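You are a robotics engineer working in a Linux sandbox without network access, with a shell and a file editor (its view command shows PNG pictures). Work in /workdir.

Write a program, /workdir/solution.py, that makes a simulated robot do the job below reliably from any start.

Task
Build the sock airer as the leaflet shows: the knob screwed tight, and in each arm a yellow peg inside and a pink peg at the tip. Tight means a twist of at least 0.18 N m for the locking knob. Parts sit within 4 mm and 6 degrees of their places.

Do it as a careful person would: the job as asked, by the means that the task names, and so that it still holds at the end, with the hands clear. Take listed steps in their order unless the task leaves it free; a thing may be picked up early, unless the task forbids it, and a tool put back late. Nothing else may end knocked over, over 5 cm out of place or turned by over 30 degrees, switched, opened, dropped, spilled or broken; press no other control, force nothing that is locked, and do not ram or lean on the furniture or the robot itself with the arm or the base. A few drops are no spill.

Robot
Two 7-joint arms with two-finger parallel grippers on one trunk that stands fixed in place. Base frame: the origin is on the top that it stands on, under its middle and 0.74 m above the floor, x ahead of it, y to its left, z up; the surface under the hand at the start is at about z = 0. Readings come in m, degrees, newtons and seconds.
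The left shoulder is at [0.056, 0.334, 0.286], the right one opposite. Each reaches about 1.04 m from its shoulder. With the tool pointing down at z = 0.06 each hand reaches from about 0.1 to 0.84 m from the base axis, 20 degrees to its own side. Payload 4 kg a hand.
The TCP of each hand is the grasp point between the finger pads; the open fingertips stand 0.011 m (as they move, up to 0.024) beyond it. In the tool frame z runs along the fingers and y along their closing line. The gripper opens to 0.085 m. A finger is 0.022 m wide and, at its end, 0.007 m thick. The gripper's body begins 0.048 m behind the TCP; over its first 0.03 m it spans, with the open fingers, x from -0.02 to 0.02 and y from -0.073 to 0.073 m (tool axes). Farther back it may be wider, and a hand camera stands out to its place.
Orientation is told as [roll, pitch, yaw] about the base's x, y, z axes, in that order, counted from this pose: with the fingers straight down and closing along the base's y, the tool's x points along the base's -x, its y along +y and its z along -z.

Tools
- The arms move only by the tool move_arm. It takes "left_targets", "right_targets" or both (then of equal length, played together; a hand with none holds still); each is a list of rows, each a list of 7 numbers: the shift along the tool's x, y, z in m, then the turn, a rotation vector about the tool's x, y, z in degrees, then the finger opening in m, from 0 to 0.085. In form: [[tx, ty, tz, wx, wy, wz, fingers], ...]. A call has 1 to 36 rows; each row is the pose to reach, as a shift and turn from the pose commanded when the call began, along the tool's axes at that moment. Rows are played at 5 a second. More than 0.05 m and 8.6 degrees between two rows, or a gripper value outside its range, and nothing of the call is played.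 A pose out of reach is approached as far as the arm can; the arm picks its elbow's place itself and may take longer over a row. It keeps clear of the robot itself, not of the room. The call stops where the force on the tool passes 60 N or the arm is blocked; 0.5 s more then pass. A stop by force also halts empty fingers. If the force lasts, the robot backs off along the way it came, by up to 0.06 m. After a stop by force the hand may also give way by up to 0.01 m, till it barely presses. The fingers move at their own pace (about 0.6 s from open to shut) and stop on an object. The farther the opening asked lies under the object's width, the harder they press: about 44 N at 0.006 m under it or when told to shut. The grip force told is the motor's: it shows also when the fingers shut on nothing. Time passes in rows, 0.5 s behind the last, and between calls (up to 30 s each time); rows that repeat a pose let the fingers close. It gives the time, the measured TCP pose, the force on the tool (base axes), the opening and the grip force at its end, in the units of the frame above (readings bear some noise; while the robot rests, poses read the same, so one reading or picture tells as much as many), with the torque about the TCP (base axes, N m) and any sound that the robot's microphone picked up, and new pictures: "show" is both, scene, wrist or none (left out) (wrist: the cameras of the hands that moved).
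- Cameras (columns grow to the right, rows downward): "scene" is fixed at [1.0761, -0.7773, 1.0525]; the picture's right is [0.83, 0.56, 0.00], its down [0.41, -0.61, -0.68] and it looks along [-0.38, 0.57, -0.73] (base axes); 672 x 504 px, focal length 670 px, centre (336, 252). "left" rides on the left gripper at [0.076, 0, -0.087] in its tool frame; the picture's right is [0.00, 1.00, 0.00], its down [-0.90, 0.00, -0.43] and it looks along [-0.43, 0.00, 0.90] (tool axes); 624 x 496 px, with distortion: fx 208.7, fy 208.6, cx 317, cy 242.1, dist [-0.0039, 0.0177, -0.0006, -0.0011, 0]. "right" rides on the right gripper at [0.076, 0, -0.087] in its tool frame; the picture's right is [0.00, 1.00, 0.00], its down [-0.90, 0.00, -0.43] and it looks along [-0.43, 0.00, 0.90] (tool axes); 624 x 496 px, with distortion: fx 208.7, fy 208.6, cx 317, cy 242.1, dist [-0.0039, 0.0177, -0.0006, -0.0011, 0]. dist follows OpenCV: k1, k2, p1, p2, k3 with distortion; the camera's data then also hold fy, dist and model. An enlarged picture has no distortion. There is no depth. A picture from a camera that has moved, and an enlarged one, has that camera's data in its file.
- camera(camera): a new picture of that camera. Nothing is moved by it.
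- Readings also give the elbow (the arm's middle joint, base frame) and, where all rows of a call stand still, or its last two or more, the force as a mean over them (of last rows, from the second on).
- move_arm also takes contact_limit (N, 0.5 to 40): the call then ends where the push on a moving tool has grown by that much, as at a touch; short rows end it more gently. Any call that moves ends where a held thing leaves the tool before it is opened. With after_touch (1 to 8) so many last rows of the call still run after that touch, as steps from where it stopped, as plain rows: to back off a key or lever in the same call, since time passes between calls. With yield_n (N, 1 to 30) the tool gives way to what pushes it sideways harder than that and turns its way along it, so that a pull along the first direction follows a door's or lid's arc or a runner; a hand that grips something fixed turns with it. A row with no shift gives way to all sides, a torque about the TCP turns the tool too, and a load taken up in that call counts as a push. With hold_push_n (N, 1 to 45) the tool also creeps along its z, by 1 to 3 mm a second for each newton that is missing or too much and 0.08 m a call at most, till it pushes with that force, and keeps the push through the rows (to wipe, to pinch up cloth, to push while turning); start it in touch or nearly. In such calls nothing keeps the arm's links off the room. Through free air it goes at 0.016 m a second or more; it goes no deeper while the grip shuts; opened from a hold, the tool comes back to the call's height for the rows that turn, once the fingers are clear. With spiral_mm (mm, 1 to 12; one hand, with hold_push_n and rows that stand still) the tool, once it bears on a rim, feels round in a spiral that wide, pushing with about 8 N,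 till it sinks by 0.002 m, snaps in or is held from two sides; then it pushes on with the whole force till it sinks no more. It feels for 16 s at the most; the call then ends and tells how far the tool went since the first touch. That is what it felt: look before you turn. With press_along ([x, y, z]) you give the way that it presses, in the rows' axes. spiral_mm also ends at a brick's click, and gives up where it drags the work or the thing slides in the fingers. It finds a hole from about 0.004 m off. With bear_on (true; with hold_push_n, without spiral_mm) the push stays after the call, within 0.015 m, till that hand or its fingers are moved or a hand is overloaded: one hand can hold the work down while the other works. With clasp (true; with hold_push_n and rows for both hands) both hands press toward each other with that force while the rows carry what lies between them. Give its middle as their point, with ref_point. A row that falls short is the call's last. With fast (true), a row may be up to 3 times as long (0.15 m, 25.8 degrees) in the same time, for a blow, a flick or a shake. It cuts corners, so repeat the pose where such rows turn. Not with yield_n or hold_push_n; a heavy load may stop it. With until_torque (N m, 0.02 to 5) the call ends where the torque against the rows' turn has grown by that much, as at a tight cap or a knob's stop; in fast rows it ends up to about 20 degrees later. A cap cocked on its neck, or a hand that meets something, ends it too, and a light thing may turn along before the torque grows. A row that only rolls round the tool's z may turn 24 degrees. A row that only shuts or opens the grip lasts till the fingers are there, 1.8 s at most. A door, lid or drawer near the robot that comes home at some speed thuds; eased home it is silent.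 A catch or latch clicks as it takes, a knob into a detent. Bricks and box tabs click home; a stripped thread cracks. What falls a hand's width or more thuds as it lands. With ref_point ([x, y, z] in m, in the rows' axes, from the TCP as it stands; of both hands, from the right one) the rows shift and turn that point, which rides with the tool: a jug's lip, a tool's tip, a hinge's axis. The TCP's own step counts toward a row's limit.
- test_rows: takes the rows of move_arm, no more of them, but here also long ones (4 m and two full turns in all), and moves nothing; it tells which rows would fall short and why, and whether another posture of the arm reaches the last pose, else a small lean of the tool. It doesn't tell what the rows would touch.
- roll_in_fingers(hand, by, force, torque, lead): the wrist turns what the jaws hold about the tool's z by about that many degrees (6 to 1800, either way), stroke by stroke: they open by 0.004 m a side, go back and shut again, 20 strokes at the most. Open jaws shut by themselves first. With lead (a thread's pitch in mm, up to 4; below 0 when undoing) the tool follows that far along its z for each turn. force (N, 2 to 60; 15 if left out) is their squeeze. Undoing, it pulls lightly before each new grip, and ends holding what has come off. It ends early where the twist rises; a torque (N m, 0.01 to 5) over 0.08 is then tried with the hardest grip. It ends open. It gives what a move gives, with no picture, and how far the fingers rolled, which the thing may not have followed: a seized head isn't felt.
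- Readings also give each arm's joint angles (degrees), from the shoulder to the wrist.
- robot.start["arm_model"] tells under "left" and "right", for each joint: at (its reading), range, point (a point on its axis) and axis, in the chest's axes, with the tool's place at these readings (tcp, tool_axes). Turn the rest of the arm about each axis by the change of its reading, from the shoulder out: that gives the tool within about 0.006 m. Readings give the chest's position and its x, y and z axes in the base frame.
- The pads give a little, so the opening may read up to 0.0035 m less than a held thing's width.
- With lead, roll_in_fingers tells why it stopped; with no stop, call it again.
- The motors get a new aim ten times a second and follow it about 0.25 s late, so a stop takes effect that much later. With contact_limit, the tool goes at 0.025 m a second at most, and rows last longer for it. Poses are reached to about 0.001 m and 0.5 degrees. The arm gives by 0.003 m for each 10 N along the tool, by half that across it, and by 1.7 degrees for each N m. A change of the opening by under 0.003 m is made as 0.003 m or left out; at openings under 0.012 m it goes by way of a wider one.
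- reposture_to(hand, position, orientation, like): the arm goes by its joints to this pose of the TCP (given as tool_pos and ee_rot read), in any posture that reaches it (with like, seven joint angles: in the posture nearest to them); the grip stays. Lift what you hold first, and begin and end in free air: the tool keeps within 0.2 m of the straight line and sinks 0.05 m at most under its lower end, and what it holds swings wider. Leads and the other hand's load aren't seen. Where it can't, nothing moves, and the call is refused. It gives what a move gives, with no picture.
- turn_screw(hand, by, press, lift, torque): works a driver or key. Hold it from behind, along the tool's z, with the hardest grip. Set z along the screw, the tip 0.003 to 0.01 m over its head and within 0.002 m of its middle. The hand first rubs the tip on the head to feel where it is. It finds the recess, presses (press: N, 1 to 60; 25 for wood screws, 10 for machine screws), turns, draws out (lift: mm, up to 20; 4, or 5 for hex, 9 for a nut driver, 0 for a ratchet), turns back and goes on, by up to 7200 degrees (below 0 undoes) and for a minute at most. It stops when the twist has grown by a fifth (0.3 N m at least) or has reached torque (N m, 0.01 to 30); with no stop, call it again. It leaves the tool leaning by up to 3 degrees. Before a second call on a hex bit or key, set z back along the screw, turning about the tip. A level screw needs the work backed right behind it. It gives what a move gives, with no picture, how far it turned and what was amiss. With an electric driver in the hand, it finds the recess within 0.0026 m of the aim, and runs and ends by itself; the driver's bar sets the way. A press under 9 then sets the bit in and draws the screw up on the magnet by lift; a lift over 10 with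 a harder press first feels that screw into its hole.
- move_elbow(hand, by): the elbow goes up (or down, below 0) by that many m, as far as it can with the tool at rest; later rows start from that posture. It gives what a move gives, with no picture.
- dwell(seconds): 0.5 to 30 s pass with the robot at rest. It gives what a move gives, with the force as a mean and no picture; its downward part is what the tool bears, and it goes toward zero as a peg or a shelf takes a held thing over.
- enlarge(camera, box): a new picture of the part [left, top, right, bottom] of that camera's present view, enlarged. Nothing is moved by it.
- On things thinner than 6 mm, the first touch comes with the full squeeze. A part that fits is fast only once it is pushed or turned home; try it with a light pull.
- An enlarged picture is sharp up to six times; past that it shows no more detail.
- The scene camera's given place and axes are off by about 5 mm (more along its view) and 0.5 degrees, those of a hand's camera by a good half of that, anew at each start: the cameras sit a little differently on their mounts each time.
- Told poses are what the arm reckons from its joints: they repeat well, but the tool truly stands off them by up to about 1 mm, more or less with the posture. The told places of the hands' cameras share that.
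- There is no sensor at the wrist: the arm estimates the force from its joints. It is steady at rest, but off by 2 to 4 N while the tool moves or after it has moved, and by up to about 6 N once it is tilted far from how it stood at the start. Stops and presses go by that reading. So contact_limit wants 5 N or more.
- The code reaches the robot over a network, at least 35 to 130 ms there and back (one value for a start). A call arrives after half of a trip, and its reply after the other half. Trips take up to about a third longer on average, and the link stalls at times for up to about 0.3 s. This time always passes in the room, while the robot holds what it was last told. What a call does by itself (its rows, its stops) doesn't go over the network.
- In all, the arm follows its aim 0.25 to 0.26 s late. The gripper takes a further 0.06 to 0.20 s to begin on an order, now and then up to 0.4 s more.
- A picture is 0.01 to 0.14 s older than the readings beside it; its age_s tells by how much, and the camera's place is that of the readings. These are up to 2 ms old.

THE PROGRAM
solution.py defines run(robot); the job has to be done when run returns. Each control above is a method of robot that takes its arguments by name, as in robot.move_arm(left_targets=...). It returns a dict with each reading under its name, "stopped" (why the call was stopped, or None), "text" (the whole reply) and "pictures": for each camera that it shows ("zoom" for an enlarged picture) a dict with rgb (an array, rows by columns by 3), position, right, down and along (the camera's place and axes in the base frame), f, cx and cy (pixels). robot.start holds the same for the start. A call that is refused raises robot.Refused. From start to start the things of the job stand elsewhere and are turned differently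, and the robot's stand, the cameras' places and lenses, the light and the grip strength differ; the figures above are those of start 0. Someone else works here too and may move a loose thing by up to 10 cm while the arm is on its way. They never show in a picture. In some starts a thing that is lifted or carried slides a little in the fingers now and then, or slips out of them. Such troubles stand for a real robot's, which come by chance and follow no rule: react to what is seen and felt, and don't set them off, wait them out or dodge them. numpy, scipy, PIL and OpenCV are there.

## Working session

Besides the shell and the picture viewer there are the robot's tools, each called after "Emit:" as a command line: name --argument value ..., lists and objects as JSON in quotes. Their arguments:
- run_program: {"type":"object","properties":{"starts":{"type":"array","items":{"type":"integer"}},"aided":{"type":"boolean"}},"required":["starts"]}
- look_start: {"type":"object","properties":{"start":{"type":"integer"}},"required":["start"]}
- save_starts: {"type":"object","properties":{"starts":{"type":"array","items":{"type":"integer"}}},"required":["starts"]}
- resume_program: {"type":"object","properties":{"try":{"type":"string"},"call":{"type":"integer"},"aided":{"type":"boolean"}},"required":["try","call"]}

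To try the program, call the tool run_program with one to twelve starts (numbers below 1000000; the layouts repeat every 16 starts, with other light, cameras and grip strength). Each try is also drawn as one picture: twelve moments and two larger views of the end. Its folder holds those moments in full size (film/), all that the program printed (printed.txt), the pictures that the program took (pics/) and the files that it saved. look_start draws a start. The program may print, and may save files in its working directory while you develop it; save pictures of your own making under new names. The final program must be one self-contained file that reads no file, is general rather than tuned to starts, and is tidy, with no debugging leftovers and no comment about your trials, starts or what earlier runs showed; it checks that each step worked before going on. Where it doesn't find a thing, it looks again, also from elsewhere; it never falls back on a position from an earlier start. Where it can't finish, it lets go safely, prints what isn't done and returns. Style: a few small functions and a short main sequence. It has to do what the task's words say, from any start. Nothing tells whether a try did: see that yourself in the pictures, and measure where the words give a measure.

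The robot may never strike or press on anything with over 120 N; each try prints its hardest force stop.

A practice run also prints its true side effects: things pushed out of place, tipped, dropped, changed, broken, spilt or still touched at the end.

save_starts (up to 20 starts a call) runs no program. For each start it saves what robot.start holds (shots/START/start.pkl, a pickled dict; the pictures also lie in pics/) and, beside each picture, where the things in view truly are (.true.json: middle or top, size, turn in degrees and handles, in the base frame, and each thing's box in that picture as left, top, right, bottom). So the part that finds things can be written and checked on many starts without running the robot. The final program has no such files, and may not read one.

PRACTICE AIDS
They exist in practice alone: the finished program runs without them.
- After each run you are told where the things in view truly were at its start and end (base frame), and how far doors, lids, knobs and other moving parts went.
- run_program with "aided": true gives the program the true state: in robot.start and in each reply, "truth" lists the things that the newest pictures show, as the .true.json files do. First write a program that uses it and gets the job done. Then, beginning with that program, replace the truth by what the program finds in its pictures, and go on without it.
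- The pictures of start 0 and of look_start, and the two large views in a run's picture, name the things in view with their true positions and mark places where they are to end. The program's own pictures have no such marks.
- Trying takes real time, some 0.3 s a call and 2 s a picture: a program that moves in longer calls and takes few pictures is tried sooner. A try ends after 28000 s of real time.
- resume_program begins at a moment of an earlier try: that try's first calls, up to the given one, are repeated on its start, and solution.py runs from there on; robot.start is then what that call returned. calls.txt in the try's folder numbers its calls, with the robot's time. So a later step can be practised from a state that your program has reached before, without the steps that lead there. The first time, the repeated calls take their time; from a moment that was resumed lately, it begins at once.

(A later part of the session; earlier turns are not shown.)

```bash
cd /workdir && sed -n 1920,2260p solution.py
```

```text
def put_down(room, hand):
    """Lays the held part on a free spot of the table, amid the things that stand there."""
    def resting(lean):
        T = pose(R=DOWN @ turn(Y, lean))
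        return shifted(T, -Z * min(part.at(T @ hand.hold).bottom, Body(gripper(hand.opening), T).bottom))

    def option_at(i):
        space = min(separation(body, others, 0.035) for body in (part.at(poses[i] @ hand.hold), Body(gripper(opening), poses[i])))
        if space > 0.005 and hand.reaches([back(poses[i], HOVER), poses[i]], others):
            return Spot(strains[i] + 400 * (0.035 - space), poses[i])
        return None

    part, others, opening = hand.held, room.obstacles(hand, hand.held), min(hand.opening + 14, OPEN)
    grid = np.array(list(itertools.product(np.arange(0.2, 0.8, 0.04), np.arange(-0.5, 0.5, 0.04), [0])))
    flattest = min(map(resting, (0, -15, 15, -30, 30)), key=lambda T: part.at(T @ hand.hold).middle[2])
    poses = np.array([upright(point, yaw) @ flattest for point in grid[room.outside(grid) < -0.05]
                      for yaw in range(0, 360, 45)]).reshape(-1, 4, 4)
    strains = hand.kinematics.strain(poses)
    spot, room.stale = cheapest(strains, option_at), True
    if spot is None:
        raise Trouble("there is no place to put the part down")
    room.go(hand, back(spot.T, HOVER), onward=[spot.T])
    hand.line(spot.T, 0.004, contact_limit=6)
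    let_go(hand, opening)


def enter(hand, mouth, feel):
    """Lowers the part from just over its seat into the mouth, with feel also by feeling round.

    Gives the force that was read in free air, or None if the part did not go in.
    """
    inside = shifted(mouth, -Z * (MOUTH + LEAD_IN))
    hand.line(shifted(mouth, Z * 0.002), contact_limit=8)
    rest = hand.force
    hand.trim(mouth)
    hand.line(inside, 0.002, contact_limit=7)
    if feel and hand.T[2, 3] > inside[2, 3] + 0.002:
        hand.play([hand.T] * 2, hold_push_n=9, spiral_mm=4, press_along=(-hand.T[2, :3]).tolist())
    return rest if hand.T[2, 3] < inside[2, 3] + 0.002 else None


def push(hand, seat, distance, limit, rest, firm):
    """Pushes down by a distance, if firm till it bears with the limit's force, and eases off; gives how far it got.

    The tool leans along with an arm of the airer that sags under the push.
    """
    start = aim = hand.T
    lever = seat.place[0, 3] - ARM_HINGE if seat.holder.solid is ARM else 0.0
    sunk, sag, force, easing = 0.0, 0.0, 0.0, False
    for _ in range(30):
        ahead = distance + firm * (0.003 + 0.3 * lever) - (start[2, 3] - hand.T[2, 3])
        easing = easing or force > limit or ahead < MM
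        if easing and force < 3:
            break
        sunk += -force * GIVE if easing else np.clip(min((limit + 3 - force) * GIVE, ahead), 0.002, 0.006)
        sag = 0.0 if easing else np.clip(force * lever / ARM_STIFFNESS, sag, min(sag + 2, MOST_SAG))
        last, aim = aim, swung(shifted(start, -Z * sunk), seat.T[:3, 3], seat.T[:3, 1], sag)
        hand.line(hand.T @ inverse(last) @ aim)
        force = hand.force[2] - rest[2]
    return start[2, 3] - hand.T[2, 3]


def withdraw(hand, height):
    """Lifts the tool straight to a height, unless the held part sticks; tells whether it came free."""
    before = hand.T
    if hand.line(shifted(before, Z * (height - before[2, 3])), 0.003, contact_limit=8) and hand.T[2, 3] < height - 0.004:
        hand.trim(before)
        return False
    return True


def screw(hand):
    """Turns the knob down the stud, stroke by stroke; tells whether it got so tight that a further try does not turn it."""
    hand.held, axis = None, hand.T[:2, 3]
    for _ in range(6):
        reply = hand.call("roll_in_fingers", hand=hand.side, by=1800, lead=KNOB_PITCH, torque=KNOB_TORQUE, force=15)
        hand.asked = hand.opening
        if "torque asked" in (reply["stopped"] or "") and reply.get("fingers rolled", 0) < 10:
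            return True
        if np.linalg.norm(hand.T[:2, 3] - axis) > 0.005:  # at the end of its range the wrist may stray
            hand.line(pose((*axis, hand.T[2, 3]), turn(Z, yaw_of(hand.T) - 135) @ DOWN), contact_limit=8)
    return False


def beside_seat(room, hand, seat, home):
    """Tool poses that hold the part clear of the airer and beside its seat, first where the seat is best seen."""
    def hiding(T):
        sight = unit(apply(inverse(T @ CAMERA), points))
        blocked = hidden(points, apply(T, CAMERA[:3, 3]), [Body(gripper(hand.opening), T), hand.held.at(T @ hand.hold)])
        return np.mean(blocked | (sight[:, 2] < 0.68))

    points, others = apply(seat.holder.T, seat.holder.solid.skin), room.obstacles(hand, hand.held)
    points = points[np.linalg.norm(points - seat.T[:3, 3], axis=1) < 0.04]
    final = home @ inverse(hand.hold)
    over = shifted(final, Z * (CLEAR_HEIGHT - hand.held.at(home).bottom))
    poses = np.array([shifted(over, turn(Z, yaw_of(seat.T) + way) @ (reach, 0, 0))
                      for reach in (0.032, 0.07, 0.12) for way in range(0, 360, 45)])
    costs = [hiding(T) + 6 * gap(T, over)[0] for T in poses] + np.minimum(hand.kinematics.strain(poses), 20) / 20
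    return (T for T in poses[np.argsort(costs)]
            if hand.tool_room(T, others, 0.006) > 0.005 and hand.reaches([T, over, final], others))


def sight_seat(room, hand, plan, attempt):
    """Holds the part beside its seat and measures both, from one side or else from another."""
    home = plan.seat.T @ plan.spin
    for T in list(itertools.islice(beside_seat(room, hand, plan.seat, home), attempt, attempt + 8, 2)):
        room.go(hand, T, onward=[home @ inverse(hand.hold)])
        if measure_held(room, hand) and measure_seat(room, hand, plan.seat):
            return
    raise Trouble(f"the {hand.held.kind.name} and its seat are not seen as they should be")


def try_seat(room, hand, plan, yaw, feel):
    """Brings the part over its seat and pushes it in. If that fails, it lifts it off again; tells whether it is in."""
    part, seat, kind = hand.held, plan.seat, hand.held.kind
    T = seat.T @ plan.spin @ upright((0, 0, 0), yaw) @ inverse(hand.hold)
    over = shifted(T, Z * (CLEAR_HEIGHT - part.at(seat.T).bottom))
    hand.line(over)
    rest = enter(hand, shifted(T, Z * (kind.entry + MOUTH)), feel)
    if rest is not None:
        distance = hand.T[2, 3] - T[2, 3] - plan.short
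        travel = push(hand, seat, distance, kind.force, rest, firm=not plan.short)
        measure_held(room, hand)
        offset = seat.offset(part.T)
        if travel > min(0.006, distance - 0.003) and offset.aside < 0.006 and offset.above < kind.entry - 0.004 and offset.angle < 15:
            return True
    return not withdraw(hand, over[2, 3])


def insert(room, hand, planner, plan):
    """Measures the held part against its seat and pushes it in. After a miss it looks again and feels for the way."""
    part = hand.held
    for attempt, yaw in enumerate((0, 0, 6, -6) if part.kind is HUBS else (0, 0, 0)):
        sight_seat(room, hand, plan, attempt)
        plan = planner.delivery_to(hand, part, inverse(hand.hold), hand.opening, plan.seat, plan.spin)
        if plan is None:
            part.mishaps += 1
            return
        with contextlib.suppress(Slipped):
            if not try_seat(room, hand, plan, yaw, feel=attempt > 0):
                continue
        return leave_in_seat(room, hand, plan)
    raise Trouble(f"the {part.kind.name} does not go into its seat")


def leave_in_seat(room, hand, plan):
    """Lets go of a part that is in its seat, a knob that is held squarely only once it is screwed down."""
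    part, seat = hand.held, plan.seat
    room.loose.remove(part)
    seat.part = part
    square = hand.opening > 20 and hand.hold[2, 2] < -0.997 and np.linalg.norm(hand.hold[:2, 3]) < 0.0025
    if part.kind is KNOBS:
        seat.tight = square and screw(hand)
    let_go(hand, max(plan.opening, hand.asked))
    inspect(room, seat, hand)


def fingertips_at(T, point, opening, R):
    """The tool pose, turned as given, that has its fingertips at a point in mm of a frame."""
    return pose(apply(T, np.array(point) * MM), R) @ pose(-Z * fingertip(opening) * MM)


def hover_over(room, part, frame, point, opening, yaws, leans):
    """Brings the handiest hand over a point of a seated part; gives it, and its pose with the fingertips there."""
    others, heading = room.besides(part), yaw_of(frame)
    poses = np.array([fingertips_at(frame, point, opening, turn(Z, heading + yaw) @ DOWN @ turn(Y, lean))
                      for yaw in yaws for lean in leans])
    costs = np.array([hand.kinematics.strain(poses) + turning_cost(hand.T, poses) for hand in room.hands])
    for h, i in zip(*np.unravel_index(np.argsort(costs, axis=None)[:np.isfinite(costs).sum()], costs.shape)):
        hand, T = room.hands[h], poses[i]
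        if clearance(Body(gripper(opening), T), others, ROOMY) > TIGHTEST and hand.reaches([back(T, HOVER), T], room.obstacles(hand, part)):
            room.go(hand, back(T, HOVER), opening, [T])
            return hand, T
    raise Trouble(f"no hand gets at the {part.kind.name}")


def approach(room, seat):
    """Looks at a seated part and brings the fingers over it, or round the knob; gives the hand and its pose at the part."""
    part, (point, opening) = seat.part, seat.kind.drive
    hand, T = hover_over(room, part, part.T, point, opening, range(0, 360, 30), (0,) if part.kind is KNOBS else (0, -15, 15))
    inspect(room, seat, hand)
    T = fingertips_at(part.T, point, opening, T[:3, :3])
    room.go(hand, back(T, HOVER), opening, [T])
    if part.kind is KNOBS:
        hand.trim(back(T, 0.02))
        hand.line(T, contact_limit=8)
    return hand, T


def drive_home(room, seat):
    """Presses a part that stands proud into its seat with the fingertips, or screws the knob down."""
    hand, T = approach(room, seat)
    part, seat.drives = seat.part, seat.drives + 1
    if part.kind is KNOBS:
        seat.tight = screw(hand)
    else:
        hand.trim(shifted(T, Z * 0.006))
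        push(hand, seat, seat.offset(part.T).above + 0.007, part.kind.force + 4 * min(seat.drives, 3), hand.force, firm=True)
    hand.line(back(T, HOVER))
    inspect(room, seat, hand)


def take_arm(room, seat):
    """Shuts the fingers on a seated arm where it belongs, which swings it back in its socket; gives the hand."""
    seat.drives += 1
    frame = seat.part.T @ upright((0, 0, 0), -seat.swing)
    hand, T = hover_over(room, seat.part, frame, (72, 0, 0), AROUND_ARM, (0, 180), (0, -20, 20, -40, 40))
    grip(hand, T, 19)
    hand.trim(T)
    return hand


def slacken(room, seat):
    """Undoes the knob by most of a turn, and notes how far the hub has gone along."""
    hand, _ = approach(room, seat)
    seat.home = seat.tight = False
    hand.call("roll_in_fingers", hand=hand.side, by=-240, lead=-KNOB_PITCH, force=40)
    let_go(hand, hand.asked)
    review(room)


def centre_hub(room, seat):
    """Turns the hub back by an arm, with the knob slack, and rocks it to both sides in case the stand has turned too."""
    seat.drives += 1
    for knob_seat in room.seats_for(KNOBS):
        slacken(room, knob_seat)
    hand = take_arm(room, min(room.seats_for(ARMS), key=lambda other: (other.drives, other.part.middle[0])))
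    twist, rocking = np.clip(seat.swing, -HUB_PLAY, HUB_PLAY), np.array([0, 0.5, 1, 0.5, 0, -0.5, -1, -0.5])
    poses = [swung(hand.T, seat.T[:3, 3], Z, angle - twist) for angle in (*(HUB_PLAY + ARM_PLAY) * rocking, HUB_LEAD)]
    hand.play(through([hand.T, *poses]), contact_limit=15)
    hand.trim(poses[-1])
    room.stand.T = room.stand.T @ upright((0, 0, 0), seat.swing - twist)
    room.move(seat.part, seat.part.T @ upright((0, 0, 0), HUB_LEAD - twist))
    let_go(hand, AROUND_ARM)


def deliver(room, hand):
    """Takes the held part on: into a seat, to the other hand if that one can do better, or else back to the table."""
    part = hand.held
    if part.mishaps > 2:
        return put_down(room, hand)
    measure_held(room, hand)
    planner, held = Planner(room, part.kind), (hand, part, inverse(hand.hold), hand.opening)
    delivery = planner.delivery(*held)
    handover = planner.handover(*held) if delivery is None or delivery.cost > 8 else None
    if handover and (delivery is None or handover.cost + 2 < delivery.cost):
        return pass_over(room, hand, handover)
    if delivery is None:
        raise Trouble(f"the {part.kind.name} cannot go in as it is held")
    return insert(room, hand, planner, delivery)


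# ---------------------------------------------------------------- the job

CROOKED = {HUBS: 3.2, ARMS: 2.5}  # degrees
PATIENCE = 12  # mishaps with no further part fitted


def next_step(room, kind):
    """Does the next thing that brings a part of this kind nearer to its seat."""
    holding = [hand for hand in room.hands if hand.held]
    proud = [seat for seat in room.seats_for(kind) if seat.part and not seat.home]
    if holding:
        deliver(room, holding[0])
    elif proud:
        (inspect if proud[0].missed else drive_home)(room, proud[0])
    elif room.lying(kind) and not room.stale:
        pick_up(room, kind)
    else:
        survey(room, kind)
        if not room.lying(kind):
            raise Trouble(f"no {kind.name} is in sight")


def in_order(room, kinds):
    """Reviews the airer and straightens its hub and arms; tells whether all parts of these kinds were as they should be."""
    review(room)
    movable = room.seats_for(ARMS) if YELLOW_PEGS in kinds else room.seats_for(HUBS, ARMS)
    crooked = [seat for seat in movable if abs(seat.swing) > CROOKED[seat.kind] and seat.drives < 4]
    for seat in crooked[::-1]:
        if seat.kind is ARMS:
            let_go(take_arm(room, seat), AROUND_ARM)
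        else:
            centre_hub(room, seat)
    return not crooked and not any(room.unfinished(kind) for kind in kinds)


def take_stock(room):
    """After a mishap: notes what has left the fingers and draws the hands away from the work."""
    for hand in room.hands:
        if hand.held and hand.opening < 4:
            room.leads.append((hand.held.middle, hand.held.kind))
            hand.held = None
        elif hand.held:
            hand.held.mishaps += 1
        rows = straight(hand.T, shifted(hand.T, Z * 0.04), 0.01)
        if (hand.T[2, 3] < LOW and hand.passable(hand.T, hand.posture, rows, room.besides(hand.held))
                and not withdraw(hand, rows[-1][2, 3])):
            let_go(hand, hand.opening + 14)


def mount_all(room, kind, problems):
    """Fits all parts of a kind and reviews the airer; after a mishap it looks round anew. Tells whether it got done."""
    lost, kinds, mishaps = not room.fixtures, KINDS[:KINDS.index(kind) + 1], []
    for _ in range(18 + 7 * kind.count):
        try:
            if lost:
                get_bearings(room)
                lost = False
            if not room.seats_for(kind):
                room.add_seats(kind)
            due = [other for other in kinds if room.unfinished(other)]
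            if due:
                next_step(room, due[0])
            elif kind is HUBS or in_order(room, kinds):
                return True
        except problems as problem:
            print(f"Looking again: {problem}.")
            with contextlib.suppress(*problems):
                take_stock(room)
            lost = True
            mishaps.append(room.unfinished(kind))
            if mishaps.count(mishaps[-1]) > PATIENCE:
                break
    return False


def run(robot):
    room, problems = Room(robot), (Trouble, robot.Refused)
    all(mount_all(room, kind, problems) for kind in KINDS)
    for hand in room.hands:
        with contextlib.suppress(*problems):
            if hand.held:
                put_down(room, hand)
        with contextlib.suppress(*problems):
            hand.park(room.things)
    undone = [f"{kind.name} ({room.unfinished(kind)} of {kind.count})" for kind in KINDS if room.unfinished(kind)]
    print("Not done: " + ", ".join(undone) if undone else "The airer is built.")
```

Emit:
run_program --starts '[192,195,196,197,198,199,200,202,203,204,205,206]' --aided false

```text
start 192: the program ran to its end; ended at 1211 s after 795 calls; force stops 0; side effects: none; picture: runs/049_start192/film.png
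truly, at the start (base frame, m): airer stand middle [0.565, -0.019, 0.077], turned -172.0 degrees; airer hub middle [0.445, 0.195, 0.017], turned 90.0 degrees; airer arm middle [0.621, -0.416, 0.017], turned 169.0 degrees; yellow sock peg middle [0.613, 0.097, 0.024], turned 153.0 degrees; pink sock peg middle [0.615, 0.223, 0.029], turned 90.0 degrees; airer arm middle [0.591, -0.337, 0.023], turned 96.0 degrees; yellow sock peg middle [0.615, 0.267, 0.029], turned 90.0 degrees; pink sock peg middle [0.615, 0.311, 0.029], turned 90.0 degrees; airer arm middle [0.545, -0.345, 0.023], turned 96.0 degrees; yellow sock peg middle [0.57, 0.223, 0.029], turned 90.0 degrees; pink sock peg middle [0.541, 0.118, 0.024], turned -131.0 degrees; airer arm middle [0.5, -0.371, 0.023], turned 87.0 degrees; yellow sock peg middle [0.57, 0.311, 0.029], turned 90.0 degrees; pink sock peg middle [0.57, 0.267, 0.029], turned 90.0 degrees; airer arm middle [0.454, -0.354, 0.023], turned 96.0 degrees; yellow sock peg middle [0.525, 0.179, 0.029], turned 90.0 degrees
truly, at the end (base frame, m): airer stand middle [0.565, -0.019, 0.077], turned -172.0 degrees; airer hub middle [0.565, -0.019, 0.118], turned 8.0 degrees; airer arm middle [0.493, -0.028, 0.125], turned -174.0 degrees; yellow sock peg middle [0.61, -0.078, 0.132], turned -52.0 degrees; pink sock peg middle [0.608, 0.088, 0.132], turned -112.0 degrees; airer arm middle [0.593, 0.049, 0.125], turned 68.0 degrees; yellow sock peg middle [0.493, -0.028, 0.132], turned 8.0 degrees; pink sock peg middle [0.524, -0.127, 0.132], turned 68.0 degrees; airer arm middle [0.52, 0.039, 0.125], turned 128.0 degrees; yellow sock peg middle [0.521, 0.039, 0.132], turned -51.0 degrees; pink sock peg middle [0.68, -0.005, 0.132], turned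 7.0 degrees; airer arm middle [0.539, -0.088, 0.125], turned -111.0 degrees; yellow sock peg middle [0.638, -0.01, 0.132], turned 9.0 degrees; pink sock peg middle [0.451, -0.032, 0.132], turned 7.0 degrees; airer arm middle [0.61, -0.078, 0.125], turned -53.0 degrees; yellow sock peg middle [0.539, -0.088, 0.132], turned -112.0 degrees
The airer is built.

start 195: the program ran to its end; ended at 1822 s after 1187 calls; force stops 0; side effects: airer peg yellow1 on the floor; picture: runs/049_start195/film.png
truly, at the start (base frame, m): airer stand middle [0.544, -0.061, 0.077], turned -42.0 degrees; airer hub middle [0.445, 0.195, 0.017], turned 90.0 degrees; airer arm middle [0.636, -0.382, 0.015], turned -93.0 degrees; yellow sock peg middle [0.615, 0.179, 0.029], turned 90.0 degrees; pink sock peg middle [0.615, 0.223, 0.029], turned 90.0 degrees; airer arm middle [0.583, -0.32, 0.023], turned 92.0 degrees; yellow sock peg middle [0.615, 0.267, 0.029], turned 90.0 degrees; pink sock peg middle [0.615, 0.311, 0.029], turned 90.0 degrees; airer arm middle [0.537, -0.322, 0.023], turned 92.0 degrees; yellow sock peg middle [0.57, 0.223, 0.029], turned 90.0 degrees; pink sock peg middle [0.578, 0.1, 0.024], turned -88.0 degrees; airer arm middle [0.491, -0.324, 0.023], turned 92.0 degrees; yellow sock peg middle [0.57, 0.311, 0.029], turned 90.0 degrees; pink sock peg middle [0.57, 0.267, 0.029], turned 90.0 degrees; airer arm middle [0.445, -0.326, 0.023], turned 92.0 degrees; yellow sock peg middle [0.53, 0.095, 0.024], turned -159.0 degrees
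truly, at the end (base frame, m): airer stand middle [0.544, -0.062, 0.077], turned -42.0 degrees; airer hub middle [0.544, -0.062, 0.118], turned 18.0 degrees; airer arm middle [0.474, -0.084, 0.125], turned -162.0 degrees; yellow sock peg middle [0.57, 0.463, 0.009], turned -5.0 degrees; pink sock peg middle [0.547, 0.415, 0.047], turned 115.0 degrees; airer arm middle [0.599, -0.111, 0.126], turned -42.0 degrees; yellow sock peg middle [0.314, 0.925, -0.735], turned -135.0 degrees; pink sock peg middle [0.532, 0.476, 0.029], turned 108.0 degrees; airer arm middle [0.558, 0.011, 0.126], turned 79.0 degrees; yellow sock peg middle [0.558, 0.01, 0.132], turned -102.0 degrees; pink sock peg middle [0.578, 0.1, 0.024], turned -88.0 degrees; airer arm middle [0.49, -0.012, 0.125], turned 138.0 degrees; yellow sock peg middle [0.474, -0.084, 0.132], turned 18.0 degrees; pink sock peg middle [0.502, 0.421, 0.029], turned 107.0 degrees; airer arm middle [0.528, -0.134, 0.125], turned -102.0 degrees; yellow sock peg middle [0.599, -0.111, 0.132], turned -42.0 degrees
Looking again: the fingers did not get the part.
Looking again: there is no room to grip the hub.
Looking again: there is no room to grip the hub.
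Looking again: there is no room to grip the hub.
Looking again: there is no room to grip the hub.
Looking again: there is no room to grip the hub.
Looking again: the hub and its seat are not seen as they should be.
Looking again: the hub and its seat are not seen as they should be.
Looking again: there is no room to grip the yellow peg.
Looking again: there is no room to grip the yellow peg.
Looking again: there is no room to grip the yellow peg.
Looking again: there is no room to grip the yellow peg.
Looking again: there is no room to grip the yellow peg.
Looking again: there is no room to grip the yellow peg.
Looking again: there is no room to grip the yellow peg.
Looking again: there is no room to grip the yellow peg.
Looking again: there is no room to grip the yellow peg.
Looking again: there is no room to grip the yellow peg.
Looking again: there is no room to grip the yellow peg.
Looking again: there is no room to grip the yellow peg.
Looking again: there is no room to grip the yellow peg.
Not done: yellow peg (2 of 6), pink peg (6 of 6)

start 196: the program ran to its end; ended at 1184 s after 811 calls; force stops 0; side effects: none; picture: runs/049_start196/film.png
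truly, at the start (base frame, m): airer stand middle [0.5, -0.073, 0.077], turned -46.0 degrees; airer hub middle [0.395, 0.195, 0.017], turned 90.0 degrees; airer arm middle [0.588, -0.358, 0.023], turned 94.0 degrees; yellow sock peg middle [0.565, 0.179, 0.029], turned 90.0 degrees; pink sock peg middle [0.565, 0.223, 0.029], turned 90.0 degrees; airer arm middle [0.542, -0.361, 0.023], turned 94.0 degrees; yellow sock peg middle [0.565, 0.267, 0.029], turned 90.0 degrees; pink sock peg middle [0.429, 0.422, 0.024], turned -180.0 degrees; airer arm middle [0.497, -0.365, 0.023], turned 94.0 degrees; yellow sock peg middle [0.52, 0.223, 0.029], turned 90.0 degrees; pink sock peg middle [0.52, 0.179, 0.029], turned 90.0 degrees; airer arm middle [0.451, -0.368, 0.023], turned 94.0 degrees; yellow sock peg middle [0.495, 0.411, 0.024], turned -108.0 degrees; pink sock peg middle [0.52, 0.267, 0.029], turned 90.0 degrees; airer arm middle [0.405, -0.371, 0.023], turned 94.0 degrees; yellow sock peg middle [0.475, 0.179, 0.029], turned 90.0 degrees
truly, at the end (base frame, m): airer stand middle [0.5, -0.073, 0.077], turned -46.0 degrees; airer hub middle [0.5, -0.073, 0.118], turned 13.0 degrees; airer arm middle [0.522, -0.003, 0.125], turned 73.0 degrees; yellow sock peg middle [0.43, -0.09, 0.132], turned -167.0 degrees; pink sock peg middle [0.613, -0.047, 0.132], turned 13.0 degrees; airer arm middle [0.45, -0.02, 0.126], turned 133.0 degrees; yellow sock peg middle [0.45, -0.021, 0.133], turned -46.0 degrees; pink sock peg middle [0.533, 0.036, 0.133], turned 74.0 degrees; airer arm middle [0.479, -0.144, 0.125], turned -107.0 degrees; yellow sock peg middle [0.522, -0.004, 0.133], turned -105.0 degrees; pink sock peg middle [0.467, -0.183, 0.132], turned -106.0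 degrees; airer arm middle [0.551, -0.127, 0.125], turned -47.0 degrees; yellow sock peg middle [0.572, -0.057, 0.132], turned 15.0 degrees; pink sock peg middle [0.579, -0.157, 0.132], turned -47.0 degrees; airer arm middle [0.572, -0.057, 0.125], turned 13.0 degrees; yellow sock peg middle [0.479, -0.143, 0.132], turned -107.0 degrees
The airer is built.

start 197: the program ran to its end; ended at 1462 s after 932 calls; force stops 0; side effects: none; picture: runs/049_start197/film.png
truly, at the start (base frame, m): airer stand middle [0.473, -0.141, 0.077], turned -24.0 degrees; airer hub middle [0.445, 0.145, 0.017], turned 90.0 degrees; airer arm middle [0.629, -0.398, 0.023], turned 84.0 degrees; yellow sock peg middle [0.615, 0.129, 0.029], turned 90.0 degrees; pink sock peg middle [0.615, 0.173, 0.029], turned 90.0 degrees; airer arm middle [0.583, -0.393, 0.023], turned 84.0 degrees; yellow sock peg middle [0.615, 0.217, 0.029], turned 90.0 degrees; pink sock peg middle [0.61, 0.322, 0.024], turned 33.0 degrees; airer arm middle [0.537, -0.388, 0.023], turned 84.0 degrees; yellow sock peg middle [0.57, 0.173, 0.029], turned 90.0 degrees; pink sock peg middle [0.57, 0.129, 0.029], turned 90.0 degrees; airer arm middle [0.482, -0.443, 0.02], turned 96.0 degrees; yellow sock peg middle [0.57, 0.261, 0.029], turned 90.0 degrees; pink sock peg middle [0.57, 0.217, 0.029], turned 90.0 degrees; airer arm middle [0.446, -0.377, 0.023], turned 84.0 degrees; yellow sock peg middle [0.53, 0.093, 0.028], turned 169.0 degrees
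truly, at the end (base frame, m): airer stand middle [0.473, -0.14, 0.077], turned -24.0 degrees; airer hub middle [0.473, -0.14, 0.118], turned -22.0 degrees; airer arm middle [0.463, -0.068, 0.125], turned 98.0 degrees; yellow sock peg middle [0.53, -0.095, 0.132], turned 38.0 degrees; pink sock peg middle [0.383, -0.212, 0.132], turned 38.0 degrees; airer arm middle [0.541, -0.168, 0.125], turned -22.0 degrees; yellow sock peg middle [0.463, -0.068, 0.132], turned -81.0 degrees; pink sock peg middle [0.563, -0.069, 0.132], turned -141.0 degrees; airer arm middle [0.531, -0.095, 0.125], turned 39.0 degrees; yellow sock peg middle [0.416, -0.186, 0.132], turned 37.0 degrees; pink sock peg middle [0.58, -0.184, 0.132], turned 159.0 degrees; airer arm middle [0.484, -0.213, 0.125], turned -82.0 degrees; yellow sock peg middle [0.406, -0.113, 0.132], turned 158.0 degrees; pink sock peg middle [0.457, -0.027, 0.132], turned -82.0 degrees; airer arm middle [0.406, -0.112, 0.125], turned 157.0 degrees; yellow sock peg middle [0.541, -0.168, 0.132], turned 158.0 degrees
Looking again: the arm is not where it was.
The airer is built.

start 198: the program ran to its end; ended at 1068 s after 751 calls; force stops 0; side effects: none; picture: runs/049_start198/film.png
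truly, at the start (base frame, m): airer stand middle [0.488, -0.054, 0.077], turned -13.0 degrees; airer hub middle [0.445, 0.195, 0.017], turned 90.0 degrees; airer arm middle [0.638, -0.302, 0.023], turned 96.0 degrees; yellow sock peg middle [0.613, 0.119, 0.024], turned 126.0 degrees; pink sock peg middle [0.615, 0.223, 0.029], turned 90.0 degrees; airer arm middle [0.617, -0.404, 0.008], turned -85.0 degrees; yellow sock peg middle [0.615, 0.267, 0.029], turned 90.0 degrees; pink sock peg middle [0.615, 0.311, 0.029], turned 90.0 degrees; airer arm middle [0.547, -0.312, 0.023], turned 96.0 degrees; yellow sock peg middle [0.57, 0.223, 0.029], turned 90.0 degrees; pink sock peg middle [0.57, 0.179, 0.029], turned 90.0 degrees; airer arm middle [0.495, -0.298, 0.023], turned -90.0 degrees; yellow sock peg middle [0.57, 0.311, 0.029], turned 90.0 degrees; pink sock peg middle [0.57, 0.267, 0.029], turned 90.0 degrees; airer arm middle [0.456, -0.322, 0.023], turned 96.0 degrees; yellow sock peg middle [0.561, 0.084, 0.024], turned 119.0 degrees
truly, at the end (base frame, m): airer stand middle [0.488, -0.053, 0.077], turned -14.0 degrees; airer hub middle [0.488, -0.053, 0.118], turned -16.0 degrees; airer arm middle [0.559, -0.073, 0.125], turned -16.0 degrees; yellow sock peg middle [0.54, -0.002, 0.132], turned -135.0 degrees; pink sock peg middle [0.459, 0.058, 0.132], turned -76.0 degrees; airer arm middle [0.436, -0.105, 0.125], turned -135.0 degrees; yellow sock peg middle [0.418, -0.033, 0.132], turned 164.0 degrees; pink sock peg middle [0.6, -0.085, 0.132], turned 165.0 degrees; airer arm middle [0.469, 0.018, 0.125], turned 105.0 degrees; yellow sock peg middle [0.436, -0.105, 0.133], turned -134.0 degrees; pink sock peg middle [0.378, -0.022, 0.132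], turned 163.0 degrees; airer arm middle [0.507, -0.125, 0.125], turned -76.0 degrees; yellow sock peg middle [0.506, -0.125, 0.132], turned -75.0 degrees; pink sock peg middle [0.517, -0.165, 0.132], turned -75.0 degrees; airer arm middle [0.418, -0.033, 0.125], turned 164.0 degrees; yellow sock peg middle [0.559, -0.073, 0.132], turned 164.0 degrees
The airer is built.

start 199: the program ran to its end; ended at 1301 s after 854 calls; force stops 0; side effects: none; picture: runs/049_start199/film.png
truly, at the start (base frame, m): airer stand middle [0.403, -0.011, 0.077], turned -164.0 degrees; airer hub middle [0.212, 0.134, 0.017], turned 135.0 degrees; airer arm middle [0.732, -0.113, 0.023], turned 143.0 degrees; yellow sock peg middle [0.344, 0.243, 0.029], turned 135.0 degrees; pink sock peg middle [0.313, 0.274, 0.029], turned 135.0 degrees; airer arm middle [0.705, -0.15, 0.023], turned 143.0 degrees; yellow sock peg middle [0.281, 0.305, 0.029], turned 135.0 degrees; pink sock peg middle [0.25, 0.337, 0.029], turned 135.0 degrees; airer arm middle [0.677, -0.186, 0.023], turned 143.0 degrees; yellow sock peg middle [0.281, 0.243, 0.029], turned 135.0 degrees; pink sock peg middle [0.317, 0.165, 0.028], turned 153.0 degrees; airer arm middle [0.57, -0.175, 0.017], turned -128.0 degrees; yellow sock peg middle [0.205, 0.346, 0.028], turned -156.0 degrees; pink sock peg middle [0.25, 0.274, 0.029], turned 135.0 degrees; airer arm middle [0.622, -0.26, 0.023], turned 143.0 degrees; yellow sock peg middle [0.308, 0.119, 0.024], turned -47.0 degrees
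truly, at the end (base frame, m): airer stand middle [0.404, -0.011, 0.077], turned -164.0 degrees; airer hub middle [0.404, -0.011, 0.118], turned 80.0 degrees; airer arm middle [0.391, -0.083, 0.126], turned -100.0 degrees; yellow sock peg middle [0.473, 0.014, 0.133], turned 19.0 degrees; pink sock peg middle [0.296, -0.05, 0.133], turned -160.0 degrees; airer arm middle [0.348, 0.037, 0.125], turned 140.0 degrees; yellow sock peg middle [0.417, 0.061, 0.132], turned -101.0 degrees; pink sock peg middle [0.425, 0.103, 0.132], turned -100.0 degrees; airer arm middle [0.473, 0.014, 0.125], turned 20.0 degrees; yellow sock peg middle [0.336, -0.035, 0.132], turned -160.0 degrees; pink sock peg middle [0.513, 0.028, 0.132], turned 20.0 degrees; airer arm middle [0.335, -0.036, 0.125], turned -160.0 degrees; yellow sock peg middle [0.348, 0.036, 0.132], turned -44.0 degrees; pink sock peg middle [0.384, -0.124, 0.133], turned 80.0 degrees; airer arm middle [0.417, 0.062, 0.125], turned 80.0 degrees; yellow sock peg middle [0.46, -0.058, 0.133], turned -39.0 degrees
The airer is built.

start 200: the program ran to its end; ended at 1221 s after 809 calls; force stops 0; side effects: none; picture: runs/049_start200/film.png
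truly, at the start (base frame, m): airer stand middle [0.441, -0.004, 0.077], turned -121.0 degrees; airer hub middle [0.212, 0.134, 0.017], turned 135.0 degrees; airer arm middle [0.72, -0.164, 0.01], turned 45.0 degrees; yellow sock peg middle [0.374, 0.162, 0.024], turned 153.0 degrees; pink sock peg middle [0.313, 0.274, 0.029], turned 135.0 degrees; airer arm middle [0.622, -0.123, 0.01], turned -117.0 degrees; yellow sock peg middle [0.281, 0.305, 0.029], turned 135.0 degrees; pink sock peg middle [0.25, 0.337, 0.029], turned 135.0 degrees; airer arm middle [0.694, -0.231, 0.023], turned 136.0 degrees; yellow sock peg middle [0.281, 0.243, 0.029], turned 135.0 degrees; pink sock peg middle [0.338, 0.188, 0.028], turned -140.0 degrees; airer arm middle [0.643, -0.241, 0.023], turned 135.0 degrees; yellow sock peg middle [0.187, 0.32, 0.028], turned -79.0 degrees; pink sock peg middle [0.25, 0.274, 0.029], turned 135.0 degrees; airer arm middle [0.61, -0.273, 0.023], turned 135.0 degrees; yellow sock peg middle [0.303, 0.084, 0.024], turned 87.0 degrees
truly, at the end (base frame, m): airer stand middle [0.441, -0.005, 0.077], turned -121.0 degrees; airer hub middle [0.442, -0.005, 0.118], turned 59.0 degrees; airer arm middle [0.403, -0.067, 0.125], turned -122.0 degrees; yellow sock peg middle [0.477, -0.069, 0.132], turned -62.0 degrees; pink sock peg middle [0.38, -0.102, 0.132], turned -122.0 degrees; airer arm middle [0.368, -0.003, 0.125], turned 178.0 degrees; yellow sock peg middle [0.368, -0.003, 0.133], turned 179.0 degrees; pink sock peg middle [0.327, -0.002, 0.132], turned 178.0 degrees; airer arm middle [0.477, -0.069, 0.125], turned -61.0 degrees; yellow sock peg middle [0.403, -0.067, 0.132], turned -121.0 degrees; pink sock peg middle [0.501, 0.094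, 0.132], turned -121.0 degrees; airer arm middle [0.406, 0.059, 0.125], turned 119.0 degrees; yellow sock peg middle [0.406, 0.059, 0.134], turned -61.0 degrees; pink sock peg middle [0.498, -0.105, 0.132], turned -60.0 degrees; airer arm middle [0.48, 0.058, 0.125], turned 59.0 degrees; yellow sock peg middle [0.48, 0.058, 0.132], turned 60.0 degrees
Looking again: the fingers did not get the part.
The airer is built.

start 202: the program ran to its end; ended at 1146 s after 772 calls; force stops 0; side effects: none; picture: runs/049_start202/film.png
truly, at the start (base frame, m): airer stand middle [0.506, -0.084, 0.077], turned 21.0 degrees; airer hub middle [0.445, 0.195, 0.017], turned 90.0 degrees; airer arm middle [0.639, -0.352, 0.023], turned 99.0 degrees; yellow sock peg middle [0.615, 0.179, 0.029], turned 90.0 degrees; pink sock peg middle [0.615, 0.223, 0.029], turned 90.0 degrees; airer arm middle [0.594, -0.359, 0.023], turned 99.0 degrees; yellow sock peg middle [0.615, 0.267, 0.029], turned 90.0 degrees; pink sock peg middle [0.615, 0.311, 0.029], turned 90.0 degrees; airer arm middle [0.52, -0.299, 0.02], turned -171.0 degrees; yellow sock peg middle [0.57, 0.223, 0.029], turned 90.0 degrees; pink sock peg middle [0.567, 0.088, 0.024], turned 124.0 degrees; airer arm middle [0.503, -0.374, 0.023], turned 99.0 degrees; yellow sock peg middle [0.57, 0.311, 0.029], turned 90.0 degrees; pink sock peg middle [0.57, 0.267, 0.029], turned 90.0 degrees; airer arm middle [0.457, -0.382, 0.023], turned 99.0 degrees; yellow sock peg middle [0.525, 0.179, 0.029], turned 90.0 degrees
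truly, at the end (base frame, m): airer stand middle [0.506, -0.084, 0.077], turned 21.0 degrees; airer hub middle [0.506, -0.084, 0.118], turned -39.0 degrees; airer arm middle [0.519, -0.011, 0.125], turned 80.0 degrees; yellow sock peg middle [0.45, -0.038, 0.132], turned -39.0 degrees; pink sock peg middle [0.488, -0.197, 0.132], turned -100.0 degrees; airer arm middle [0.449, -0.038, 0.125], turned 142.0 degrees; yellow sock peg middle [0.495, -0.156, 0.132], turned -100.0 degrees; pink sock peg middle [0.399, -0.124, 0.132], turned 21.0 degrees; airer arm middle [0.437, -0.11, 0.125], turned -159.0 degrees; yellow sock peg middle [0.519, -0.012, 0.132], turned -100.0 degrees; pink sock peg middle [0.596, -0.157, 0.132], turned 141.0 degrees; airer arm middle [0.495, -0.156, 0.125], turned -100.0 degrees; yellow sock peg middle [0.575, -0.059, 0.132], turned -159.0 degrees; pink sock peg middle [0.615, -0.044, 0.132], turned -159.0 degrees; airer arm middle [0.563, -0.13, 0.125], turned -39.0 degrees; yellow sock peg middle [0.563, -0.13, 0.132], turned -40.0 degrees
The airer is built.

start 203: the simulator could not run this start; take another

start 204: the program ran to its end; ended at 1317 s after 881 calls; force stops 0; side effects: none; picture: runs/049_start204/film.png
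truly, at the start (base frame, m): airer stand middle [0.505, -0.126, 0.077], turned 137.0 degrees; airer hub middle [0.452, 0.119, 0.017], turned -126.0 degrees; airer arm middle [0.636, -0.363, 0.023], turned 99.0 degrees; yellow sock peg middle [0.615, 0.129, 0.029], turned 90.0 degrees; pink sock peg middle [0.615, 0.173, 0.029], turned 90.0 degrees; airer arm middle [0.591, -0.37, 0.023], turned 99.0 degrees; yellow sock peg middle [0.615, 0.217, 0.029], turned 90.0 degrees; pink sock peg middle [0.607, 0.372, 0.024], turned -70.0 degrees; airer arm middle [0.546, -0.377, 0.023], turned 99.0 degrees; yellow sock peg middle [0.57, 0.173, 0.029], turned 90.0 degrees; pink sock peg middle [0.57, 0.129, 0.029], turned 90.0 degrees; airer arm middle [0.502, -0.254, 0.01], turned 4.0 degrees; yellow sock peg middle [0.556, 0.369, 0.024], turned -77.0 degrees; pink sock peg middle [0.57, 0.217, 0.029], turned 90.0 degrees; airer arm middle [0.455, -0.392, 0.023], turned 99.0 degrees; yellow sock peg middle [0.523, 0.096, 0.028], turned 121.0 degrees
truly, at the end (base frame, m): airer stand middle [0.505, -0.126, 0.077], turned 137.0 degrees; airer hub middle [0.506, -0.126, 0.118], turned 136.0 degrees; airer arm middle [0.56, -0.176, 0.125], turned -42.0 degrees; yellow sock peg middle [0.49, -0.198, 0.132], turned -105.0 degrees; pink sock peg middle [0.616, -0.094, 0.132], turned -164.0 degrees; airer arm middle [0.453, -0.076, 0.125], turned 137.0 degrees; yellow sock peg middle [0.576, -0.106, 0.132], turned -163.0 degrees; pink sock peg middle [0.533, -0.014, 0.132], turned -104.0 degrees; airer arm middle [0.49, -0.198, 0.126], turned -102.0 degrees; yellow sock peg middle [0.436, -0.148, 0.133], turned -163.0 degrees; pink sock peg middle [0.482, -0.239, 0.132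], turned -103.0 degrees; airer arm middle [0.436, -0.148, 0.126], turned -163.0 degrees; yellow sock peg middle [0.523, -0.055, 0.133], turned -104.0 degrees; pink sock peg middle [0.396, -0.16, 0.132], turned -165.0 degrees; airer arm middle [0.576, -0.105, 0.125], turned 16.0 degrees; yellow sock peg middle [0.56, -0.176, 0.132], turned 135.0 degrees
Looking again: the arm cannot go in as it is held.
Looking again: the arm cannot go in as it is held.
Looking again: the yellow peg and its seat are not seen as they should be.
The airer is built.

start 205: the program ran to its end; ended at 1161 s after 786 calls; force stops 0; side effects: none; picture: runs/049_start205/film.png
truly, at the start (base frame, m): airer stand middle [0.409, -0.019, 0.077], turned 15.0 degrees; airer hub middle [0.147, 0.392, 0.013], turned 161.0 degrees; airer arm middle [0.741, -0.129, 0.022], turned -58.0 degrees; yellow sock peg middle [0.344, 0.243, 0.029], turned 135.0 degrees; pink sock peg middle [0.312, 0.274, 0.029], turned 135.0 degrees; airer arm middle [0.661, -0.014, 0.01], turned 30.0 degrees; yellow sock peg middle [0.281, 0.306, 0.029], turned 135.0 degrees; pink sock peg middle [0.25, 0.337, 0.029], turned 135.0 degrees; airer arm middle [0.662, -0.168, 0.023], turned 130.0 degrees; yellow sock peg middle [0.281, 0.243, 0.029], turned 135.0 degrees; pink sock peg middle [0.378, 0.156, 0.024], turned -167.0 degrees; airer arm middle [0.627, -0.198, 0.023], turned 130.0 degrees; yellow sock peg middle [0.218, 0.305, 0.029], turned 135.0 degrees; pink sock peg middle [0.25, 0.274, 0.029], turned 135.0 degrees; airer arm middle [0.592, -0.228, 0.023], turned 130.0 degrees; yellow sock peg middle [0.305, 0.093, 0.024], turned -172.0 degrees
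truly, at the end (base frame, m): airer stand middle [0.409, -0.02, 0.077], turned 15.0 degrees; airer hub middle [0.408, -0.02, 0.118], turned 14.0 degrees; airer arm middle [0.389, -0.091, 0.125], turned -105.0 degrees; yellow sock peg middle [0.389, -0.09, 0.132], turned -105.0 degrees; pink sock peg middle [0.439, 0.092, 0.132], turned 75.0 degrees; airer arm middle [0.337, -0.038, 0.125], turned -166.0 degrees; yellow sock peg middle [0.428, 0.051, 0.132], turned 75.0 degrees; pink sock peg middle [0.328, 0.063, 0.132], turned 135.0 degrees; airer arm middle [0.459, -0.073, 0.125], turned -47.0 degrees; yellow sock peg middle [0.48, -0.002, 0.132], turned 15.0 degrees; pink sock peg middle [0.378, -0.131, 0.132], turned -106.0 degrees; airer arm middle [0.357, 0.033, 0.125], turned 134.0 degrees; yellow sock peg middle [0.358, 0.033, 0.132], turned 135.0 degrees; pink sock peg middle [0.487, -0.104, 0.132], turned 134.0 degrees; airer arm middle [0.48, -0.002, 0.125], turned 14.0 degrees; yellow sock peg middle [0.338, -0.037, 0.132], turned -165.0 degrees
The airer is built.

start 206: the program ran to its end; ended at 1224 s after 793 calls; force stops 0; side effects: none; picture: runs/049_start206/film.png
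truly, at the start (base frame, m): airer stand middle [0.478, 0.037, 0.077], turned 107.0 degrees; airer hub middle [0.156, 0.4, 0.013], turned -153.0 degrees; airer arm middle [0.751, -0.133, 0.023], turned 133.0 degrees; yellow sock peg middle [0.373, 0.187, 0.024], turned 80.0 degrees; pink sock peg middle [0.313, 0.274, 0.029], turned 135.0 degrees; airer arm middle [0.718, -0.164, 0.023], turned 133.0 degrees; yellow sock peg middle [0.281, 0.305, 0.029], turned 135.0 degrees; pink sock peg middle [0.25, 0.337, 0.029], turned 135.0 degrees; airer arm middle [0.684, -0.195, 0.023], turned 133.0 degrees; yellow sock peg middle [0.281, 0.243, 0.029], turned 135.0 degrees; pink sock peg middle [0.334, 0.15, 0.024], turned 119.0 degrees; airer arm middle [0.65, -0.226, 0.023], turned 133.0 degrees; yellow sock peg middle [0.218, 0.305, 0.029], turned 135.0 degrees; pink sock peg middle [0.25, 0.274, 0.029], turned 135.0 degrees; airer arm middle [0.617, -0.258, 0.023], turned 133.0 degrees; yellow sock peg middle [0.27, 0.143, 0.028], turned 101.0 degrees
truly, at the end (base frame, m): airer stand middle [0.478, 0.038, 0.077], turned 107.0 degrees; airer hub middle [0.478, 0.038, 0.118], turned 167.0 degrees; airer arm middle [0.428, -0.016, 0.125], turned -133.0 degrees; yellow sock peg middle [0.499, -0.032, 0.132], turned -74.0 degrees; pink sock peg middle [0.399, -0.046, 0.132], turned -133.0 degrees; airer arm middle [0.407, 0.053, 0.125], turned 168.0 degrees; yellow sock peg middle [0.428, -0.015, 0.133], turned 46.0 degrees; pink sock peg middle [0.558, 0.122, 0.132], turned 47.0 degrees; airer arm middle [0.458, 0.108, 0.125], turned 106.0 degrees; yellow sock peg middle [0.549, 0.02, 0.132], turned -13.0 degrees; pink sock peg middle [0.59, 0.01, 0.132],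 turned 167.0 degrees; airer arm middle [0.5, -0.033, 0.125], turned -73.0 degrees; yellow sock peg middle [0.458, 0.108, 0.132], turned 105.0 degrees; pink sock peg middle [0.446, 0.148, 0.132], turned -75.0 degrees; airer arm middle [0.529, 0.091, 0.125], turned 47.0 degrees; yellow sock peg middle [0.529, 0.091, 0.132], turned 46.0 degrees
The airer is built.
```

```bash
cd /workdir && cmp solution.py tmp/solution_049.py && ls runs/049_start195 runs/049_start195/film && cat runs/049_start195/printed.txt | head -30 && head -120 runs/049_start195/calls.txt | cut -c1-220
```

```text
runs/049_start195:
calls.txt
film
film.png
pics
printed.txt
solution.py

runs/049_start195/film:
00_0s.png
01_54s.png
02_106s.png
03_174s.png
04_275s.png
05_431s.png
06_592s.png
07_812s.png
08_1056s.png
09_1313s.png
10_1535s.png
11_1822s.png
Looking again: the fingers did not get the part.
Looking again: there is no room to grip the hub.
Looking again: there is no room to grip the hub.
Looking again: there is no room to grip the hub.
Looking again: there is no room to grip the hub.
Looking again: there is no room to grip the hub.
Looking again: the hub and its seat are not seen as they should be.
Looking again: the hub and its seat are not seen as they should be.
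Looking again: there is no room to grip the yellow peg.
Looking again: there is no room to grip the yellow peg.
Looking again: there is no room to grip the yellow peg.
Looking again: there is no room to grip the yellow peg.
Looking again: there is no room to grip the yellow peg.
Looking again: there is no room to grip the yellow peg.
Looking again: there is no room to grip the yellow peg.
Looking again: there is no room to grip the yellow peg.
Looking again: there is no room to grip the yellow peg.
Looking again: there is no room to grip the yellow peg.
Looking again: there is no room to grip the yellow peg.
Looking again: there is no room to grip the yellow peg.
Looking again: there is no room to grip the yellow peg.
Not done: yellow peg (2 of 6), pink peg (6 of 6)
1 6.3 s move_arm
2 11.8 s move_arm
3 11.8 s enlarge
4 14.7 s move_arm
5 14.8 s enlarge
6 16.4 s move_arm
7 16.5 s enlarge
8 20.6 s move_arm
9 23.7 s reposture_to
10 25.5 s move_arm
11 25.6 s enlarge
12 28.5 s move_arm
13 28.6 s enlarge
14 30.8 s move_arm
15 30.9 s enlarge
16 36.6 s move_arm
17 36.7 s enlarge
18 40.6 s move_arm
19 40.7 s enlarge
20 47.9 s move_arm
21 48.0 s enlarge
22 54.2 s move_arm
23 58.8 s move_arm
24 58.9 s enlarge
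25 62.8 s move_arm
26 62.9 s enlarge
27 67.7 s move_arm
28 67.8 s enlarge
29 75.7 s move_arm
30 78.5 s move_arm
31 78.5 s enlarge
32 78.7 s enlarge
33 79.2 s enlarge
34 83.2 s enlarge
35 87.2 s enlarge
36 91.0 s enlarge
37 95.1 s enlarge
38 99.6 s enlarge
39 106.4 s move_arm
40 108.8 s move_arm
41 108.9 s enlarge
42 109.0 s enlarge
43 109.5 s enlarge
44 111.2 s enlarge
45 112.9 s enlarge
46 114.5 s enlarge
47 114.8 s enlarge
48 115.2 s enlarge
49 115.6 s enlarge
50 115.9 s enlarge
51 116.3 s enlarge
52 118.2 s enlarge
53 118.6 s enlarge
54 119.0 s enlarge
55 119.3 s enlarge
56 119.6 s enlarge
57 120.0 s enlarge
58 124.3 s move_arm
59 124.4 s enlarge
60 125.8 s move_arm
61 126.6 s move_arm
62 127.4 s move_arm
63 129.0 s move_arm
64 129.8 s move_arm
65 130.6 s move_arm
66 131.4 s move_arm
67 132.8 s move_arm
68 134.7 s move_arm
69 135.7 s move_arm
70 139.1 s move_arm
71 141.3 s move_arm
72 141.4 s enlarge
73 143.5 s move_arm
74 143.6 s enlarge
75 145.1 s move_arm
76 145.3 s enlarge
77 149.1 s move_arm
78 151.7 s move_arm
79 151.8 s enlarge
80 153.8 s move_arm
81 153.9 s enlarge
82 156.2 s move_arm
83 156.2 s enlarge
84 162.8 s move_arm
85 162.9 s enlarge
86 163.1 s enlarge
87 163.6 s enlarge
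88 166.6 s enlarge
89 170.0 s enlarge
90 173.7 s enlarge
91 176.7 s enlarge
92 179.9 s enlarge
93 185.8 s move_arm
94 189.2 s move_arm
95 189.3 s enlarge
96 189.4 s enlarge
97 189.9 s enlarge
98 191.6 s enlarge
99 192.7 s enlarge
100 194.0 s enlarge
101 194.4 s enlarge
102 194.8 s enlarge
103 195.1 s enlarge
104 195.5 s enlarge
105 195.8 s enlarge
106 197.6 s enlarge
107 198.0 s enlarge
108 198.3 s enlarge
109 198.7 s enlarge
110 199.1 s enlarge
111 199.4 s enlarge
112 204.1 s move_arm
113 204.2 s enlarge
114 206.4 s move_arm
115 206.5 s enlarge
116 208.0 s move_arm
117 208.1 s enlarge
118 211.3 s move_arm
119 213.8 s reposture_to
120 215.6 s move_arm
```

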